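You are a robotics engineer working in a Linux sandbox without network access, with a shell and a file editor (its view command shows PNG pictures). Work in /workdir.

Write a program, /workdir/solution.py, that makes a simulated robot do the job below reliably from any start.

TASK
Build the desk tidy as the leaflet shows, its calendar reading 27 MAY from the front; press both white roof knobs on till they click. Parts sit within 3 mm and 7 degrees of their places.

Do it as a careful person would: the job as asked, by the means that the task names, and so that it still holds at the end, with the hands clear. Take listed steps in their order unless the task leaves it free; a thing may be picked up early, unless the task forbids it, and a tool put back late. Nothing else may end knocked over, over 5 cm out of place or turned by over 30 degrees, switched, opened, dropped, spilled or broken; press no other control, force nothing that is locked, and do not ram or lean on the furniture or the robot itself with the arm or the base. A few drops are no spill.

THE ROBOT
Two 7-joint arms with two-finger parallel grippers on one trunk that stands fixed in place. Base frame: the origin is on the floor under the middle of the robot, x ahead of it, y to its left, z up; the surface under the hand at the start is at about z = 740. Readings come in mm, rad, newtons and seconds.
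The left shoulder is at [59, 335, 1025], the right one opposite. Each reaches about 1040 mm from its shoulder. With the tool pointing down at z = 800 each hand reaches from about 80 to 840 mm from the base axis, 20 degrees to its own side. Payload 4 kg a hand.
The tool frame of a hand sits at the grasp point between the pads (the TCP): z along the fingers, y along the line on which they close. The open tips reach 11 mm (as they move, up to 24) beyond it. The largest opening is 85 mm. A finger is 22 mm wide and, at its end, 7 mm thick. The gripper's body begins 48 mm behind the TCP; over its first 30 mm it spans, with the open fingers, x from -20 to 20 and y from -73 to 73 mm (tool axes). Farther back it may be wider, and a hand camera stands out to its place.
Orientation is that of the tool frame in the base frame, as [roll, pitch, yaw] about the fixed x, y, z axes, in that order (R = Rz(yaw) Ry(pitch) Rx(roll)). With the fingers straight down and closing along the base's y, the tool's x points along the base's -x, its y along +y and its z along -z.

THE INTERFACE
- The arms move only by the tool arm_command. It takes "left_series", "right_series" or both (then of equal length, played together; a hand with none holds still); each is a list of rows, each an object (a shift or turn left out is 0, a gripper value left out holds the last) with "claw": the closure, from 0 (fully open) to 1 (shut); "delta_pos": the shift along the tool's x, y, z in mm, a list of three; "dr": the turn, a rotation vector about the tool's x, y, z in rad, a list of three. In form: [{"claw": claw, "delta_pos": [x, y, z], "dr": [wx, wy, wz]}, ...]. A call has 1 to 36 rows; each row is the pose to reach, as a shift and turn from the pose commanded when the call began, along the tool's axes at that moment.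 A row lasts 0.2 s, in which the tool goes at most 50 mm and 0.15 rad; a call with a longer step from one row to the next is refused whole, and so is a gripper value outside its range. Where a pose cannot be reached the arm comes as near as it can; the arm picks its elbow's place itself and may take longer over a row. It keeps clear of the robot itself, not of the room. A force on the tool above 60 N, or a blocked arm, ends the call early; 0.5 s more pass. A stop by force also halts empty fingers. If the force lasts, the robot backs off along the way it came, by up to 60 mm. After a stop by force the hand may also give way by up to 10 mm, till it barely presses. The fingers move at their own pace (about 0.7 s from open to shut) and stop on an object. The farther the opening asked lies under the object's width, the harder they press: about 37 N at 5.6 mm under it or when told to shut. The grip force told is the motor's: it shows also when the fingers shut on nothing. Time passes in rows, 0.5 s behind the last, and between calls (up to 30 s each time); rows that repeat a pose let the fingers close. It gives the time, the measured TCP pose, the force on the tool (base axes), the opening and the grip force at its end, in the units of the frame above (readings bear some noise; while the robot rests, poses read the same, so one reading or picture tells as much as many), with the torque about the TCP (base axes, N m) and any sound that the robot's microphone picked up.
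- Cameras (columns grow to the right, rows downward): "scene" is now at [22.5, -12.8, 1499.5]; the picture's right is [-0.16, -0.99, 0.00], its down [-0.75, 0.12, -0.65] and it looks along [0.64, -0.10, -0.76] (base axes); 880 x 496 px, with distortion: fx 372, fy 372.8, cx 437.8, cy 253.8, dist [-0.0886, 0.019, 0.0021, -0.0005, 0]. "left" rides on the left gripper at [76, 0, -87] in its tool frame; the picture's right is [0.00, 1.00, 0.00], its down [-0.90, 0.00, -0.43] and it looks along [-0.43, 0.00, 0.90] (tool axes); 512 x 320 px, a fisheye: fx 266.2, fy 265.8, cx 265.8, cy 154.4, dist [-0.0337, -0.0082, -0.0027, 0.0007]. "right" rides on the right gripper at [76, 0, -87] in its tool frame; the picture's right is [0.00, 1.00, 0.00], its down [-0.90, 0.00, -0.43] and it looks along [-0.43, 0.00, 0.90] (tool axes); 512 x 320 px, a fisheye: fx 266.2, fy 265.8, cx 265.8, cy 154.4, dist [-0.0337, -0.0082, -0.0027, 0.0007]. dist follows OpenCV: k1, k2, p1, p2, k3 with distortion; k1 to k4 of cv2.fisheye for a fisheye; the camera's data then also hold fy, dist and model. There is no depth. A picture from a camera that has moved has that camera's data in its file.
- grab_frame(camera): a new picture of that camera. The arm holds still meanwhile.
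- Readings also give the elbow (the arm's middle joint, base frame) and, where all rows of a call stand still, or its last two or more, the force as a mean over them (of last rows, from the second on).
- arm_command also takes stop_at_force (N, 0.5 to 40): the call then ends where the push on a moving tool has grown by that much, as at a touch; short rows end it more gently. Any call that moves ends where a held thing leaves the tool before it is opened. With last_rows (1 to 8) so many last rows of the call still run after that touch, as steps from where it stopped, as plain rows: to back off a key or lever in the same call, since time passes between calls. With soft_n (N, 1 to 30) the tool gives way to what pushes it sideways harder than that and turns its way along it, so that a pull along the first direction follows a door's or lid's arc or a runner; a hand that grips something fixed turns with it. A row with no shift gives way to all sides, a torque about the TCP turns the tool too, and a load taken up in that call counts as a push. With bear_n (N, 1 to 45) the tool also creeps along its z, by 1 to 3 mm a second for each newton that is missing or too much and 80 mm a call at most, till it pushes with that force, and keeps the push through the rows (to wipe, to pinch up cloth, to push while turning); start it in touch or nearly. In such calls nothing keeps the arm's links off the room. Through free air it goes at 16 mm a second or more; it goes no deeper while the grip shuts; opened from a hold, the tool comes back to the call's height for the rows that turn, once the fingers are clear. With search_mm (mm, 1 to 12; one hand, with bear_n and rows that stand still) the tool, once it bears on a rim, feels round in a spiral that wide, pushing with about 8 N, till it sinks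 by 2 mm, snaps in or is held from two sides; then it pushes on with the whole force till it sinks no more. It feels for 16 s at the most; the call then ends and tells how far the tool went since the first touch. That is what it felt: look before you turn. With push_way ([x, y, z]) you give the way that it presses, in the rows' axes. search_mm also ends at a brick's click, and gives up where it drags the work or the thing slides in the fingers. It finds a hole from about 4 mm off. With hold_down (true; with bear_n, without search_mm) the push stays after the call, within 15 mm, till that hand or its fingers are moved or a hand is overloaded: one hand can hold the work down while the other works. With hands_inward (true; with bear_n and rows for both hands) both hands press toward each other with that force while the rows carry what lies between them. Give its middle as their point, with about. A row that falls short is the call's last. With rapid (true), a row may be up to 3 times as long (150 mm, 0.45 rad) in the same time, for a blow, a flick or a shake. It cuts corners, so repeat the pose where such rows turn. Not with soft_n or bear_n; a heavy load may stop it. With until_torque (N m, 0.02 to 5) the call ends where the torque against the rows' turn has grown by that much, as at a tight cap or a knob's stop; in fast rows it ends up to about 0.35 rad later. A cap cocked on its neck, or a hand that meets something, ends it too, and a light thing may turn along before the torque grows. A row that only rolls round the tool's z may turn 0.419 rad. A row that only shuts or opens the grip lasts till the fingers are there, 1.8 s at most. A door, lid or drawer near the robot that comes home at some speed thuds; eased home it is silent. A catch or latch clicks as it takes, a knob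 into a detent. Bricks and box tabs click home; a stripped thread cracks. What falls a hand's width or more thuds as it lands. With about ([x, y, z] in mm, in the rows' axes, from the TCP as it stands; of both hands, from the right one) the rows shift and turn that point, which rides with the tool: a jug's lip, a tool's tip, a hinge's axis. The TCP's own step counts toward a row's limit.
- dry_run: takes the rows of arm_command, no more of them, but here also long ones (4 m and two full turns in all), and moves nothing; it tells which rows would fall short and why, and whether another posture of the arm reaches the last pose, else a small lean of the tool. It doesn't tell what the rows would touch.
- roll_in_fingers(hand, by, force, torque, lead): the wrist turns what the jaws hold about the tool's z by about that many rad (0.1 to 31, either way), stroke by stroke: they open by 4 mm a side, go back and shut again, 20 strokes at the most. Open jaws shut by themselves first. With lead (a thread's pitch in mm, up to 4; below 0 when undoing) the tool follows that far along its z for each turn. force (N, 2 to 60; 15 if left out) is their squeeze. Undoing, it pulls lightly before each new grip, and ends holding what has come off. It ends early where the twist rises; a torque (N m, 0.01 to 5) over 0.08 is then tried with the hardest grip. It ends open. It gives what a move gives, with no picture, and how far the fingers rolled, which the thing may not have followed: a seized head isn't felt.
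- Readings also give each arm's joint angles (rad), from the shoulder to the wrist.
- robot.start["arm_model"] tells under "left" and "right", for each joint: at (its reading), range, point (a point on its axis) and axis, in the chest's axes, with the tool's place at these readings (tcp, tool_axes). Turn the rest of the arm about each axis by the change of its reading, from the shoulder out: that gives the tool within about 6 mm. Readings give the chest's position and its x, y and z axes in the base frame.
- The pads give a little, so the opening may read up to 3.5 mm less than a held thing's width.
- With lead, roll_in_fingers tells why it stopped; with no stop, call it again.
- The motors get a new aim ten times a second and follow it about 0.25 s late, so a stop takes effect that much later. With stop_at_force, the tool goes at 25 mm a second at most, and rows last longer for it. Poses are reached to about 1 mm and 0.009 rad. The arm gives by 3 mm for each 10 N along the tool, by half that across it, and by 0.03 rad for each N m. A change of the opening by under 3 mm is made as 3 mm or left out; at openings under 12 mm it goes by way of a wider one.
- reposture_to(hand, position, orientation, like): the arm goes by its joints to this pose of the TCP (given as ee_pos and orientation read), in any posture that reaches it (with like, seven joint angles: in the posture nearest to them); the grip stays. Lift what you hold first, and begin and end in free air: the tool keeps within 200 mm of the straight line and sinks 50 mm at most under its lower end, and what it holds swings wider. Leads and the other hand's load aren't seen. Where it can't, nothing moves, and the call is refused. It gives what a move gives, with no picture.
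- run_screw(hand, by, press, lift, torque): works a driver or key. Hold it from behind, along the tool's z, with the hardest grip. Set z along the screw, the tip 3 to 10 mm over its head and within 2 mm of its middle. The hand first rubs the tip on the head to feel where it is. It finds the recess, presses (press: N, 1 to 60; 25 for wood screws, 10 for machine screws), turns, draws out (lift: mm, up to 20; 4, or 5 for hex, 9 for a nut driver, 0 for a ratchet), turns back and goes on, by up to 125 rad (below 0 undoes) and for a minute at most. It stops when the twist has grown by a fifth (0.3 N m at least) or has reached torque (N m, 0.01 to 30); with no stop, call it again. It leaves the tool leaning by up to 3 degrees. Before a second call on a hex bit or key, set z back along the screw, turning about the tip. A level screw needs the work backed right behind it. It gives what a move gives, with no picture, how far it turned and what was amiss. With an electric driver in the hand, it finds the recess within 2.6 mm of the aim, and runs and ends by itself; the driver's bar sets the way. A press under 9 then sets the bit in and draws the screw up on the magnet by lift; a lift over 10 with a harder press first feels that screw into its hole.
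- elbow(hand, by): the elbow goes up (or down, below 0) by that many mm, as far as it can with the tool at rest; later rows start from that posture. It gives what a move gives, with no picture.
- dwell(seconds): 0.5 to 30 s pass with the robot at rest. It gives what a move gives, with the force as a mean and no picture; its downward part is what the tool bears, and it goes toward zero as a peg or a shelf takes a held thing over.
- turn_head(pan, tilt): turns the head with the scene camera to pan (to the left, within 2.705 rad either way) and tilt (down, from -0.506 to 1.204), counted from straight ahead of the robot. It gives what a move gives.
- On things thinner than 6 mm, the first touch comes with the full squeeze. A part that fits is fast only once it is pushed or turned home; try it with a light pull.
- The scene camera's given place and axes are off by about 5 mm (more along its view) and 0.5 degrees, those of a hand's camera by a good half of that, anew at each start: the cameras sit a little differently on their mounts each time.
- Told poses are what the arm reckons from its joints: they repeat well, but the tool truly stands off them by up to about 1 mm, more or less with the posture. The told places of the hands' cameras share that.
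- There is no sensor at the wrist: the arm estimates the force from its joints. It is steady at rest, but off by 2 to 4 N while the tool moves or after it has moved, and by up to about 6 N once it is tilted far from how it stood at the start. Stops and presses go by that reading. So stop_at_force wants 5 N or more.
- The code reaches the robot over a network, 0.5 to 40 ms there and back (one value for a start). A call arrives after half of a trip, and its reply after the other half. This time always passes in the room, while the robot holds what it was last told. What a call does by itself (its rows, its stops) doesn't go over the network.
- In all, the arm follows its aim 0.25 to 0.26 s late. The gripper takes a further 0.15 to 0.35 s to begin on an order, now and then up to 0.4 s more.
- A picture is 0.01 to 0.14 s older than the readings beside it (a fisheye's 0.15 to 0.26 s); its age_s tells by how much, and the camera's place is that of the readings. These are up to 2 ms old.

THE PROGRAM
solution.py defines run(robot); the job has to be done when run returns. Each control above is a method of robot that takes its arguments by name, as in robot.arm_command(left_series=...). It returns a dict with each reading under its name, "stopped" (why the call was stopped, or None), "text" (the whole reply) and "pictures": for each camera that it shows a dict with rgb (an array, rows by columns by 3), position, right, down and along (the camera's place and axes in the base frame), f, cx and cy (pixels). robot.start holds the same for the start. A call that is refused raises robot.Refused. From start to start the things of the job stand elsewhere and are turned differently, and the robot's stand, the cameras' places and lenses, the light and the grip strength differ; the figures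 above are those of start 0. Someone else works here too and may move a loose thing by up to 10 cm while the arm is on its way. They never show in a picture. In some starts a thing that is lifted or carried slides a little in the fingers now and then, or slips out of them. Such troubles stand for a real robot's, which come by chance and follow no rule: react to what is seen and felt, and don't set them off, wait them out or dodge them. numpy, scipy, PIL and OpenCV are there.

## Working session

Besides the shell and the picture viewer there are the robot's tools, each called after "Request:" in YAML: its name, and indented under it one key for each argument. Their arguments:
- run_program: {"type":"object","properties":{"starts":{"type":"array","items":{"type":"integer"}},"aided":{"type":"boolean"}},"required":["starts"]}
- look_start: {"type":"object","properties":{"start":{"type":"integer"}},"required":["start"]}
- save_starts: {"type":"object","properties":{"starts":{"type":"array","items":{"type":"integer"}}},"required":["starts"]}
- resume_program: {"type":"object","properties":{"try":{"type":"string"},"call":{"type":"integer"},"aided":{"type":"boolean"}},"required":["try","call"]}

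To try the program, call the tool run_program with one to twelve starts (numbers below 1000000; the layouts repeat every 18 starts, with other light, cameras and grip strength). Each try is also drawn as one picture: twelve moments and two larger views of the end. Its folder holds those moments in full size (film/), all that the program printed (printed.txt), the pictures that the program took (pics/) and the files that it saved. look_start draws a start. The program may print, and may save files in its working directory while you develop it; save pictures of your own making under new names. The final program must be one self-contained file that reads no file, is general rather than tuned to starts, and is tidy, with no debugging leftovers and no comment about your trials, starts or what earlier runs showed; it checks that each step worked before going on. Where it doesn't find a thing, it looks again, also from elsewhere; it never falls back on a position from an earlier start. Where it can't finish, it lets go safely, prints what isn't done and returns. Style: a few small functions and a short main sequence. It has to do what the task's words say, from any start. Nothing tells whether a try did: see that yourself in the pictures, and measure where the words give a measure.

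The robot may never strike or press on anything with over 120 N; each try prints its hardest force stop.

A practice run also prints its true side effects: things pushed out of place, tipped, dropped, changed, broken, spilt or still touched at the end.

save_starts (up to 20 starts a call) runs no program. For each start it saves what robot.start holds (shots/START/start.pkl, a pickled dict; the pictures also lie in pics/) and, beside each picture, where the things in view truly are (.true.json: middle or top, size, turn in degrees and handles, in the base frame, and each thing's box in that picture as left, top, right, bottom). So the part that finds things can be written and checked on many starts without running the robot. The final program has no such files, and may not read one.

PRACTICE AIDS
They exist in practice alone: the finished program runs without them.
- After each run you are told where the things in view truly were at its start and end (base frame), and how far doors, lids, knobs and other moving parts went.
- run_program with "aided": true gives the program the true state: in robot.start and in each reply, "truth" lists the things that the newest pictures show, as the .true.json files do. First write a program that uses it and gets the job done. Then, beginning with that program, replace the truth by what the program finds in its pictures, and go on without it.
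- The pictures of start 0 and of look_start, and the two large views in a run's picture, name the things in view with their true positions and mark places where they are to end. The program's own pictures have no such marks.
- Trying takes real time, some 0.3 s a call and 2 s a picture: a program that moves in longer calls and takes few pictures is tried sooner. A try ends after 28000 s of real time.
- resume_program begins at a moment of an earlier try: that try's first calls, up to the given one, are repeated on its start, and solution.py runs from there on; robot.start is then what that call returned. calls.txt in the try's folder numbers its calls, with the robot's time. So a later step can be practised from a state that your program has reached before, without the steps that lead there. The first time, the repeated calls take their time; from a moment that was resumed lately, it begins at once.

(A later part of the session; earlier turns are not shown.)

```bash
cd /workdir/dev; cat src/00_head.py src/10_shape.py src/15_kit.py src/17_parts.py
```

```text
"""Builds the slot-together desk tidy and sets its calendar to 27 MAY.

Every part has a model made of boxes. The head camera finds the parts roughly, the hand
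cameras fit the models' edges to a fraction of a millimetre, and each part is then picked,
measured in the fingers, lowered into its place and checked there.
Lengths are in mm, angles in rad, and poses are 4 x 4 matrices in the robot's base frame.
"""
import copy
import itertools
from collections import Counter, namedtuple
from functools import cached_property, lru_cache

import cv2
import numpy as np
from scipy import ndimage
from scipy.spatial import ConvexHull, KDTree
from scipy.spatial.transform import Rotation

X, Y, Z = AXES = np.eye(3)
DEG = np.pi / 180
HANDS = ("left", "right")


def NOTE(*words):
    pass


class Trouble(Exception):
    """The job cannot go on."""


class Mishap(Trouble):
    """A step went wrong in a way that another go may mend."""


# ---------------------------------------------------------------- poses

def unit(v):
    return np.asarray(v, float) / np.linalg.norm(v)


def pose(at=(0, 0, 0), turn=(0, 0, 0)):
    """Pose from a place and a rotation vector or matrix."""
    T = np.eye(4)
    T[:3, :3] = turn if np.ndim(turn) == 2 else Rotation.from_rotvec(turn).as_matrix()
    T[:3, 3] = at
    return T


def spin(axis, angle):
    return pose(turn=np.asarray(axis, float) * angle)


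def aimed(at, z, y):
    """Pose with the given z axis and its y axis as near to y as can be."""
    z = unit(z)
    y = unit(y - z * np.dot(y, z))
    return pose(at, np.c_[np.cross(y, z), y, z])


def inv(T):
    return pose(-T[:3, :3].T @ T[:3, 3], T[:3, :3].T)


def put(T, points):
    return np.asarray(points, float) @ T[:3, :3].T + T[:3, 3]


def twist(T):
    """Shift and rotation vector of a pose."""
    return np.r_[T[:3, 3], Rotation.from_matrix(T[:3, :3]).as_rotvec()]


def apart(A, B):
    """Distance and angle between two poses."""
    d = twist(inv(A) @ B)
    return np.linalg.norm(d[:3]), np.linalg.norm(d[3:])


def misfit(A, B):
    """About how far the ends of a part move from one pose to another."""
    return np.dot(apart(A, B), [1, 70])


def between(A, B, count):
    """So many even steps from pose A, the last one being B."""
    d = twist(inv(A) @ B)
    return [A @ pose(d[:3] * k / count, d[3:] * k / count) for k in range(1, count + 1)]


def raised(T, by):
    return pose(Z * by) @ T


def turned(T, angle, about=(0, 0, 0)):
    """The pose turned about the upright through one of its own points."""
    at = put(T, about)
    return pose(at, Z * angle) @ pose(-at) @ T


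def heading(T):
    return np.arctan2(T[1, 0], T[0, 0])


# ---------------------------------------------------------------- shapes

CUBE_WAYS = sorted((pose(turn=R.round()) for R in Rotation.create_group("O").as_matrix()), key=lambda S: -np.trace(S))
SIGHTS = Rotation.from_euler("ZY", np.c_[np.arange(160) * 2.4, np.arccos(np.linspace(-1, 1, 160))]).apply(Z)


def depth_in(boxes, points):
    """How deep each point lies in the deepest of the boxes (below 0: how far outside)."""
    p = points[..., None, :]
    return np.minimum(p - boxes[:, 0::2], boxes[:, 1::2] - p).min(-1).max(-1)


def ticks(lo, hi, step, rim=0.0):
    rim = min(rim, (hi - lo) / 4)
    n = max(2, round((hi - lo - 2 * rim) / step))
    return lo + rim + (np.arange(n) + 0.5) * (hi - lo - 2 * rim) / n


def box_lines(box, step, rim=None):
    """The twelve edges of a box, each as (points, axis); without a rim the points reach the corners."""
    span = np.reshape(box, (3, 2))
    for k in range(3):
        i, j, (lo, hi) = (k + 1) % 3, (k + 2) % 3, span[k]
        t = np.linspace(lo, hi, int((hi - lo) / step) + 2) if rim is None else ticks(lo, hi, step, rim)
        for u, v in itertools.product(span[i], span[j]):
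            yield u * AXES[i] + v * AXES[j] + t[:, None] * AXES[k], k


def ring(centre, axis, radius, count=12):
    """Points on a circle with the directions there, as (n, 6)."""
    a = np.linspace(0, 2 * np.pi, count, endpoint=False)[:, None]
    u, v, _ = aimed(centre, axis, [0.3, 0.5, 0.1])[:3, :3].T
    return np.c_[centre + radius * (u * np.cos(a) + v * np.sin(a)), v * np.cos(a) - u * np.sin(a)]


class Shape:
    """Boxes (x0, x1, y0, y1, z0, z1, colour) less cuts, with points on their edges and faces.

    Blunt boxes stand for round things: they hide and block, and their edges are given as curves.
    Faces narrower than rim show the plywood and not the box's colour.
    """

    def __init__(self, boxes, cuts=(), blunt=(), curves=(), step=3.0, rim=7.0):
        self.colours = [b[6] for b in [*boxes, *blunt]]
        self.boxes = np.array([b[:6] for b in [*boxes, *blunt]], float)
        self.sharp, self.cuts = self.boxes[:len(boxes)], np.array(cuts, float).reshape(-1, 6)
        self.curves, self.step, self.rim = curves, step, rim
        self.lo, self.hi = self.boxes[:, 0::2].min(0), self.boxes[:, 1::2].max(0)
        self.middle, self.size = (self.lo + self.hi) / 2, self.hi - self.lo
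        self.corners = np.array(list(itertools.product(*zip(self.lo, self.hi))))
        self.hull = np.array([c for box in self.boxes for c in itertools.product(*box.reshape(3, 2))])

    def holds(self, points):
        inside = depth_in(self.boxes, points) > 0
        return inside & (depth_in(self.cuts, points) < 0) if len(self.cuts) else inside

    @cached_property
    def frame(self):
        """Points all along the boxes' edges, for clearances."""
        steps = np.clip((self.boxes[:, 1::2] - self.boxes[:, 0::2]).min(1) / 3, 4, 40)
        return np.vstack([p for box, step in zip(self.boxes, steps) for p, _ in box_lines(box, step)])

    @cached_property
    def edges(self):
        """Points on the sharp edges with the directions there, as (n, 6)."""
        rims = [np.clip(cut.reshape(3, 2), box[0::2, None], box[1::2, None]) for cut in self.cuts for box in self.sharp]
        found = [np.zeros((0, 6)), *self.curves]
        for box in [*self.sharp, *(r for r in rims if np.ptp(r, axis=1).all())]:
            for p, k in box_lines(box, self.step, 1.5):
                a, b = 0.1 * AXES[k - 1], 0.1 * AXES[k - 2]
                p = p[self.holds(p[:, None] + [a + b, a - b, b - a, -a - b]).sum(1) % 2 == 1]
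                found.append(np.c_[p, np.tile(AXES[k], (len(p), 1))])
        return np.unique(np.vstack(found).round(3), axis=0)

    def outline(self, eye):
        return self.edges

    @cached_property
    def faces(self):
        """Points on the broad faces with their normals, as (n, 6), and their colours."""
        found, colours = [], []
        for (box, colour), k, side in itertools.product(zip(self.boxes, self.colours), range(3), (0, 1)):
            span, normal = box.reshape(3, 2), AXES[k] * (2 * side - 1)
            p = np.array(list(itertools.product(*([span[k, side]] if i == k else ticks(*span[i], 2 * self.step, 1)
                                                  for i in range(3)))))
            broad = colour is not None and np.delete(np.ptp(span, axis=1), k).min() > self.rim
            p = p[self.holds(p - 0.1 * normal) & ~self.holds(p + 0.1 * normal) & broad]
            found.append(np.c_[p, np.tile(normal, (len(p), 1))])
            colours += [colour] * len(p)
        return np.vstack(found), np.array(colours)

    @cached_property
    def aspects(self):
        """For each of the SIGHTS: points over the faces that show, their colours, their area, and points on edges."""
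        def spread(weights):
            return np.searchsorted(np.cumsum(weights), np.arange(1, 65) * 0.618034 % 1 * np.sum(weights))

        (faces, colours), body, found = self.faces, Body(self, np.eye(4)), []
        for eye in 1000 * SIGHTS:
            areas, edges = np.maximum(faces[:, 3:] @ eye, 0) * ~body.hides(faces[:, :3], eye), self.outline(eye)
            found.append((faces[spread(areas), :3], np.searchsorted(np.unique(colours), colours[spread(areas)]),
                          areas.sum(), edges[spread(~body.hides(edges[:, :3], eye))]))
        points, colours, areas, edges = map(np.array, zip(*found))
        return points, colours, areas / areas.mean(), edges

    @cached_property
    def flips(self):
        """The turns that lay the shape's bulk nearly on itself: those that its details tell apart, and the rest."""
        spans, found = self.boxes.reshape(-1, 3, 2), ([], [])
        volumes = np.ptp(spans, axis=2).prod(1)
        bulk = spans[volumes > 0.35 * volumes.max()]
        size, centre = np.ptp(bulk, axis=(0, 2)), (bulk.min((0, 2)) + bulk.max((0, 2))) / 2
        for S in CUBE_WAYS[1:] if len(self.sharp) else ():
            if np.abs(np.abs(S[:3, :3]) @ size - size).max() < 10:
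                S = pose(centre) @ S @ pose(-centre)
                gaps = KDTree(self.edges[:, :3]).query(put(S, self.edges[:, :3]))[0]
                found[int(gaps.max() < 1.5 and len(set(self.colours)) == 1)].append(S)
        return found

    @cached_property
    def rests(self):
        """The poses in which the shape lies firmly on the plane z = 0 with its middle over the origin."""
        hull, found = ConvexHull(self.frame), []
        mass = np.average(self.boxes.reshape(-1, 3, 2).mean(2), 0, np.ptp(self.boxes.reshape(-1, 3, 2), axis=2).prod(1))
        for plane in np.unique(hull.equations.round(6), axis=0):
            T = pose(-Z * plane[3]) @ inv(aimed([0, 0, 0], -plane[:3], Y if abs(plane[1]) < 0.9 else Z))
            T = raised(T, -put(T, self.frame)[:, 2].min())
            points, centre = put(T, self.frame), put(T, mass)
            foot = ConvexHull(points[points[:, 2] < 0.05, :2], qhull_options="QJ").equations
            if (foot @ [*centre[:2], 1]).max() < -0.2 * centre[2]:
                found.append(pose(-put(T, self.middle) * [1, 1, 0]) @ T)
        return sorted(found, key=lambda T: -T[2, 2])


class Ball(Shape):
    """A ball round the origin, whose outline depends on where it is seen from."""

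    def __init__(self, radius, foot, colour):
        r = radius * 0.55
        super().__init__([], blunt=[(-r, r, -r, r, -r, r, colour)], step=1.5)
        self.radius, self.lo[2] = radius, -foot
        self.corners = np.array(list(itertools.product((-radius, radius), (-radius, radius), (-foot, radius))))
        self.hull, self.size, self.rests = radius * SIGHTS, np.ptp(self.corners, axis=0), [pose(Z * foot)]

    def outline(self, eye):
        k = (self.radius / np.linalg.norm(eye)) ** 2
        return ring(k * eye, eye, self.radius * np.sqrt(1 - k), 40)


class Body:
    """A shape at a pose. With a parent, it moves with that body."""

    def __init__(self, shape, local=None, parent=None):
        self.shape, self.local, self.parent = shape, local, parent

    @property
    def T(self):
        return self.parent.T @ self.local if self.parent else self.local

    @T.setter
    def T(self, T):
        self.local = inv(self.parent.T) @ T if self.parent else T

    @property
    def middle(self):
        return put(self.T, self.shape.middle)

    def is_near(self, point, distance):
        return depth_in(self.shape.boxes, put(inv(self.T), point)) > -distance

    def hides(self, points, eye):
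        """Which points this body hides from the eye."""
        back = inv(self.T)
        p = put(back, points)
        d = put(back, eye) - p
        d[np.abs(d) < 1e-9] = 1e-9
        a = (self.shape.boxes[:, 0::2] + 0.05 - p[:, None]) / d[:, None]
        b = (self.shape.boxes[:, 1::2] - 0.05 - p[:, None]) / d[:, None]
        enter, leave = np.minimum(a, b).max(-1), np.maximum(a, b).min(-1)
        return ((enter < leave) & (leave > 0) & (enter < 1)).any(1)

    def exposure(self, eyes, others):
        """How much of this body's faces shows from each eye, as a share of the most that does."""
        faces = self.shape.faces[0][::1 + len(self.shape.faces[0]) // 200]
        points, normals = put(self.T, faces[:, :3]), faces[:, 3:] @ self.T[:3, :3].T
        near = [self, *(other for other in others if self.clearance([other], 150) < 150)]
        areas = np.array([np.maximum(normals @ unit(eye - self.middle), 0)
                          @ ~np.any([body.hides(points, eye) for body in near], axis=0) for eye in eyes])
        return areas / max(areas.max(), 1e-9)

    def clearance(self, others, enough=25.0):
        """The least distance to the other bodies, up to enough; below 0 they overlap."""
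        least, back = enough, inv(self.T)
        for other in others:
            T = back @ other.T
            corners = put(T, other.shape.corners)
            if np.maximum(corners.min(0) - self.shape.hi, self.shape.lo - corners.max(0)).max() < least:
                for shape, p in (self.shape, put(T, other.shape.frame)), (other.shape, put(inv(T), self.shape.frame)):
                    p = p[((p > shape.lo - least) & (p < shape.hi + least)).all(1)]
                    least = min(least, -depth_in(shape.boxes, p).max(initial=-least))
        return least


def both(box):
    """A box and its mirror image in x."""
    return [box, (-box[1], -box[0], *box[2:])]


def tip_reach(width):
    """How far the finger tips stand beyond the TCP at an opening."""
    return 24.3 - 57.15 * (1 - np.cos(np.arcsin((width / 2 - 5.5) / 57.15)))


@lru_cache
def gripper(width, grown=0):
    """The fingers with their links, the hand, the cameras and the wrist, in the tool frame."""
    w, tip = width / 2, tip_reach(width)
    finger = [(11, w, w + 7, tip - 37, tip), (11, w, w + 14.5, tip - 43, tip - 7),
              (15, w, w + 27, tip - 52, tip - 44), (20, min(w, 8), min(w + 45, 73), -80, tip - 52)]
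    boxes = [(-x - grown, x + grown, *sorted((s * y0, s * (y1 + grown))), z0, z1 + grown, None)
             for x, y0, y1, z0, z1 in finger for s in (-1, 1)]
    hand = [(-20, 20, -40, 40, -80, -48, None), (-46, 46, -50, 50, -355, -80, None),
            (50, 100, -22, 22, -115, -68, None), (0, 90, -50, 50, -205, -140, None)]
    return Shape([], blunt=boxes + hand[:2 if grown else 4])


# ---------------------------------------------------------------- the kit
# A part's frame lies as in the finished tidy: x to the right seen from the front, y to the back, z up.

def gap(u):
    return u - 3.25, u + 3.25


def tall_wall(side):
    """The ledge is on the face that looks to the middle of the tidy."""
    ledge = (*sorted((-3 * side, -8.5 * side)), -38, 21.5, 0, 26, "wood")
    return Shape([(-3, 3, -38, 38, 0, 84, "purple"), (-3, 3, -15, 9, -8, 0, "purple"), ledge],
                 [(-4, 4, *gap(-25), 45, 85), (-4, 4, *gap(25), -1, 35)], [(-2.3, 2.3, -11.3, -6.7, 84, 100, "wood")])


def flower():
    hearts = [put(spin(Y, k * np.pi / 3), 10 * Z) + 24 * Z for k in range(6)]
    petals = np.vstack([ring(heart, Y, 6.7, 18) for heart in hearts])
    outer = (np.linalg.norm(petals[:, None, :3] - hearts, axis=2).min(1) > 6.6) & (petals[:, 2] > 12.5)
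    face = np.vstack([petals[outer & (np.linalg.norm(petals[:, :3] - 24 * Z, axis=1) > 10)], ring(24 * Z, Y, 5.3)])
    return Shape([(-13, 13, -3, 3, 0, 7.5, "orange"), (-9, 9, -3, 3, -6, 0, "orange")], (),
                 [(-6, 6, -3, 3, 7.5, 37, "orange"), (-15.2, 15.2, -3, 3, 16, 32, "orange")],
                 [face + [0, y, 0, 0, 0, 0] for y in (-3, 3)])


def bar(colour):
    return Shape([(-36, 36, -6, 6, -6, 6, colour)])


def cube(colour):
    return Shape([(-18, 18, -18, 18, -18, 18, colour)])


BASE = Shape([(-130, 130, -46, 46, -13, 0, "wood")],
             [*both((*gap(40.5), -16.3, 8.2, -9, 1)), *both((*gap(108.5), -16.3, 8.2, -9, 1)),
              *both((42.3, 72.8, *gap(24), -9, 1))])
BACK_WALL = Shape([(-123.5, 123.5, -3, 3, 0, 70, "wood"), *both((42.5, 72.5, -3, 3, -8, 0, "wood"))],
                  [c for x, z in ((40.5, 35), (74.5, 52), (108.5, 35)) for c in both((*gap(x), -4, 4, z, 71))])
END_WALL = Shape([(-3, 3, -38, 38, 0, 70, "teal"), (-3, 3, -15, 9, -8, 0, "teal")],
                 [(-4, 4, *gap(-25), 45, 71), (-4, 4, *gap(25), -1, 35)])
DIVIDER = Shape([(-3, 3, -38, 38, 0, 70, "yellow")], [(-4, 4, *gap(y), -1, 52) for y in (-25, 25)])
FRONT_PANEL = Shape([(-43, 43, -3, 3, 45, 70, "pink"), (-36.7, 43, -3, 3, 0, 45, "pink")],
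                    [(*gap(28), -4, 4, -1, 45), (*gap(-6), -4, 4, 52, 71)])
DRAWER = Shape([(-31.5, 31.5, -28.5, -24.6, 0, 24, "pink"), (-31.5, 31.5, 25, 28.5, 0, 24, "wood"),
                *both((28, 31.5, -24.6, 25, 0, 24, "wood")), (-28, 28, -24.6, 25, 0, 3.8, "wood")],
               blunt=[(-6, 6, -39.5, -28.5, 6, 18, None)], rim=0)
SHELF = Shape([(-37, 37, -29.5, 29.5, 0, 6, "wood"), (-25, 25, 8.5, 14.4, 6, 34, "wood")])
ROOF = Shape([(-52, 52, -29, 29, 0, 6, "wood")], [(-9.2, 9.2, *gap(0), -1, 7)],
             curves=[ring([x, 0, z], Z, 2.7, 8) for x in (-40.5, 40.5) for z in (0, 6)])
KNOB = Ball(8.35, 7.3, "white")

TABLE_TOP = 740.0
TABLE = Shape([(-400, 400, -605, 605, -25, 0, "table")], step=25)
WALLS = Shape([(400, 900, -1100, 1100, -100, 1200, None), (-900, 900, -1100, -605, -100, 1200, None)])
LEAFLET = Shape([(0, 2, -215, 215, 0, 308, "paper")], step=12)
MAT = Shape([(-131, 131, -135, 135, 0, 6, "dark")], step=8)
STAND = Shape([(-126, 126, -28, 28, -12, 0, "dark")], step=8)
RACK = Shape([(-136, 136, -126, 48, -12, 0, "dark")], step=8)


# Printed marks as bitmaps: digits of 16 x 24 dots a mm apart, words of 48 x 12 dots 2/3 mm apart.
MARKS = {
    "0": "01800ff01ff83ffc7c3c781e781ef81ef81ef81ef81ff81ff81ff81ff81ff81ef81ef81e783e7c3c3ffc3ff80ff003c0",
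    "1": "01c007e00fe03fe07fe073e001e001e001e001e001e001e001e001e001e001e003e003e003f03ffe7fff7fff7fff7fff",
    "2": "000007f01ffc3ffe7c3e781e301f001e001e003e007e00fc01f803f007e00fc01f803f007e00ff00ffffffffffffffff",
    "3": "03c01ff83ffc7ffe7c3e781e001e001e003e00fc03f803f803fc007e003f001f301f781ff83f7fff7ffe3ffc1ff80000",
    "4": "00000078007c00fc01fc03fc03fc077c0e3c0e3c1c3c3c3c783c703cf03cf87effffffffffff00fe007e003e003e003c",
    "6": "00000ff01ff83ffc7c3c781c7800f000f000f3f0fff8fffcfc3ef81ef81ef01ff01ff81e781e7c3e3ffc1ffc0ff00180",
    "7": "ffffffffffffffff001f003e003c007c00f800f001f001e003e003c007c007c007800f800f800f800f800f800f800f80",
    "8": "07e01ff83ffc7c3e781e781e781e781e3c3c3ffc0ff00ff03ffc7c3e781ef81ff81ff81ff81f781e7c3e3ffc1ff807e0",
    "MAY": "00000020000001e1c070030001e3e0ff9f8003fff1ff3f8003fffffe3f0003fffffe3f00"
           "03fffffe3e0003ffffff3c0001ffffff3c0001ffff9e3c0001ff7f0c3c00001c0e000800",
    "JUNE": "07800ce0c7fc07cc1cf0effc03dc1cf8ef1801dc1cf8ef0001dc1cfcef0001dc1cffeffc"
            "01dc1cffeffc01dc1ce7ef00018c1ce7ef003f8f38e3ef803f87f8c3effe1e03e001c7fc",
    "JULY": "00c003c0081001ff07e01c3801ff07f01ef001ff87f00ff001ff87f007e001ff87f007c0"
            "01ff87f803c001ff8ff803c007fffffe03c00ff7fffe07c00fe3fffe07c00fc1f8f86180"}


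def printed(text, depth, normal, up=Z):
    """A printed face: its pose on the part and its marks at two dots a mm."""
    rows, scale = (24, 2) if len(text) == 1 else (12, 4 / 3)
    dots = np.unpackbits(np.frombuffer(bytes.fromhex(MARKS[text]), np.uint8)).reshape(rows, -1)
    marks = np.pad(cv2.resize(dots.astype(np.float32), None, fx=scale, fy=scale), 3)
    return aimed(depth * normal, normal, up), cv2.GaussianBlur(marks, (0, 0), 1)


Grip = namedtuple("Grip", "T width cost")


def grips(at, across, width, tilts=(0, 15, 30, 42), up=Z, play=11.0, cost=0.0):
    """Grips in a part's frame that close along across and reach down to at, leaning by each tilt either way."""
    found = []
    for tilt in sorted({side * t * DEG for t in tilts for side in (1, -1)}):
        back, rise = put(spin(across, tilt), up), 11 * np.sin(tilt)
        tips = at + abs(rise) * up - np.clip(rise, -play, play) * np.cross(across, up)
        found += [Grip(aimed(tips + back * tip_reach(width), -back, flip * across), width, cost + tilt ** 2)
                  for flip in (1, -1)]
    return found


@lru_cache
def spare_grips(shape):
    """Grips across a shape from each of its six sides: in the middle and near the ends, deep and less deep."""
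    solid = Shape([(*box, None) for box, colour in zip(shape.boxes, shape.colours) if colour])
    found = []
    for up, across in itertools.product([*AXES, *-AXES], AXES):
        if abs(up @ across) > 0.5:
            continue
        side = np.cross(across, up)
        s, a, h = (solid.frame @ np.c_[side, across, up]).T
        end = np.ptp(s) / 2 - 12
        for off in (0, -end, end) if end > 15 else (0,):
            at = (s.min() + s.max()) / 2 + off
            near, deepest = abs(s - at) < 11, h.min() + 1.5
            for height in {max(h[near].max() - depth, deepest) for depth in (17, 33 * (len(shape.boxes) > 1) or 17)}:
                span = a[near & (h > height + 1)]
                if np.ptp(span) < 80:
                    tips = side * at + up * height + across * (span.min() + span.max()) / 2
                    found += grips(tips, across, np.ptp(span), (0, 20, 35, 45, 55), up, max(end + 4 - abs(off), 3),
                                   0.5 + abs(off) / 30 + np.ptp(span) / 80)
    return found


ONE_WAY = [np.eye(4)]
TWO_WAYS = [np.eye(4), spin(Z, np.pi)]
BAR_WAYS = [S for S in CUBE_WAYS if S[0, 0]]


class Part(Body):
    """A piece of the kit, and how it goes into the tidy.

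    place is its pose there, same lists the turns of it that are as good, and holds the grips to set it with.
    way lists the poses, from its place, that it is led through; at the last one it is let go. With a push,
    it is then pushed home at that height. It is lined up with the part named in on, or else with the base.
    """

    def __init__(self, name, shape, place, holds, same=ONE_WAY, way=ONE_WAY, push=None, on=None, prints=()):
        super().__init__(shape)
        self.name, self.place, self.same, self.way, self.push, self.on = name, place, same, way, push, on
        self.holds = [hold._replace(T=S @ hold.T) for S in (same if len(same) > 2 else ONE_WAY) for hold in holds]
        self.prints, self.home, self.seat, self.lost_at, self.tried = prints, None, None, None, Counter()
        self.goes, self.askew = 0, False

    @property
    def grips(self):
        return self.holds + (spare_grips(self.shape) if len(self.shape.sharp) else [])

    @property
    def placed(self):
        return self.seat is not None

    @property
    def racked(self):
        return self.is_racked(self.T)

    def is_racked(self, T):
        """Whether it would stand, at this pose, in the holder that it came in."""
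        return self.home is not None and misfit(T, self.home) < 30


def rolled(x, z, angle, edge):
    """A shift, and a roll about the bottom edge at x = edge that lifts the other one."""
    return pose([x + edge, 0, z], Y * angle * DEG * np.sign(edge)) @ pose(-X * edge)


def kit():
    """The parts in the order of the leaflet."""
    sides = {"left": -1, "right": 1}
    cube_hold = grips(Z * 2, Y, 36, (0, 15))
    return [
        Part("back wall", BACK_WALL, pose(24 * Y), [g for x in (0, -57, 57) for g in grips([x, 0, 54], Y, 6, (0, 15, 30, 40, 50), cost=abs(x) / 30)],
             TWO_WAYS),
        *(Part(f"{n} tall wall", tall_wall(s), pose([40.5 * s, -1, 0]), grips(64 * Z, X, 6)) for n, s in sides.items()),
        *(Part(f"{n} end wall", END_WALL, pose([108.5 * s, -1, 0]), grips(52 * Z, X, 6)) for n, s in sides.items()),
        *(Part(f"{n} front panel", FRONT_PANEL, pose([80.5 * s, -26, 0], Z * np.pi * (s < 0)),
               grips([-6, 0, 52], Y, 6, (0, 15)) + grips([-6, 0, 58], Y, 6, (0, 15, 30), cost=1)) for n, s in sides.items()),
        *(Part(f"{n} divider", DIVIDER, pose([74.5 * s, -1, 0]),
               grips(53 * Z, X, 6) + grips(58 * Z, X, 6, cost=1), TWO_WAYS) for n, s in sides.items()),
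        Part("drawer", DRAWER, pose(-8.5 * Y), grips([0, -17.5, 4], X, 63, (15, 25, 35), play=0), push=1.5,
             way=[pose(-28 * Y) @ W for W in (rolled(2, 28, 7, -31.5), rolled(2, 22, 7, -31.5), rolled(-0.8, 22, 7, -31.5),
                                              pose([-0.8, 0, 22]), pose([0, 0, 15]), pose())]),
        Part("shelf", SHELF, pose([0, -9, 26]), grips([0, 11.45, 19], Y, 5.9, (0,)),
             way=[pose([0, -6, 0])], push=1.5),
        Part("green bar", bar("green"), pose([0, -6.5, 38]), grips(Z * -4, Y, 12, (0, 15)), BAR_WAYS, [pose(-21 * Y)], 5.5, "shelf"),
        Part("blue bar", bar("blue"), pose([0, -18.5, 38]), grips(Z * -0.3, Y, 12, (0, 15)), BAR_WAYS, [pose(-12.5 * Y)], 5.5, "shelf"),
        Part("white bar", bar("white"), pose([0, -30.5, 38]), grips(Z * 1.5, Y, 12, (0,)), way=[pose([0, -1.2, 5])],
             push=5.5, on="shelf", prints=[printed("MAY", 6, -Y), printed("JUNE", 6, Z, Y), printed("JULY", 6, Y)]),
        Part("pink cube", cube("pink"), pose([-18.5, -19, 62]), cube_hold, on="shelf", way=[pose([4, -1, 50]), pose([4, -1, 4]), pose([-0.3, -1, 4]), pose([-0.3, -1, 0])],
             prints=[printed("2", 18, -Y), printed("0", 18, Z, Y), printed("1", 18, -X), printed("3", 18, X),
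                     printed("4", 18, Y)]),
        Part("cream cube", cube("cream"), pose([18.5, -19, 62]), cube_hold, on="shelf", way=[pose([0, -1, 0])],
             prints=[printed("7", 18, -Y), printed("6", 18, Z, Y), printed("0", 18, -X), printed("1", 18, X),
                     printed("2", 18, Y), printed("8", 18, -Z, -Y)]),
        Part("roof", ROOF, pose([0, -10, 84]), grips(Z * -4, Y, 58, (0, 15, 30)) + grips(Z * 1.5, Y, 58, (0, 15), cost=1.5),
             TWO_WAYS),
        *(Part(f"{n} knob", KNOB, pose([40.5 * s, -10, 97.3]), grips(-5.8 * Z, Y, 16.7, (0, 15, 30, 42, 50, 55, 58)),
               [spin(Z, a * DEG) for a in range(0, 360, 30)], on="roof") for n, s in sides.items()),
        Part("flower", flower(), pose([0, -10, 90]), grips(20 * Z, Y, 6), TWO_WAYS, on="roof")]


# How the flat parts come packed in their rack.
RACKED = {"left end wall": pose([-110, 0, 0]), "left divider": pose([-66, 0, -8]), "left tall wall": pose([-22, 0, 0]),
          "right end wall": pose([22, 0, 0]), "right divider": pose([66, 0, -8]), "right tall wall": pose([110, 0, 0]),
          "left front panel": pose([-79.2, -92, -8], Z * np.pi), "right front panel": pose([20.9, -92, -8]),
          "flower": pose([105, -92, 0])}
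```

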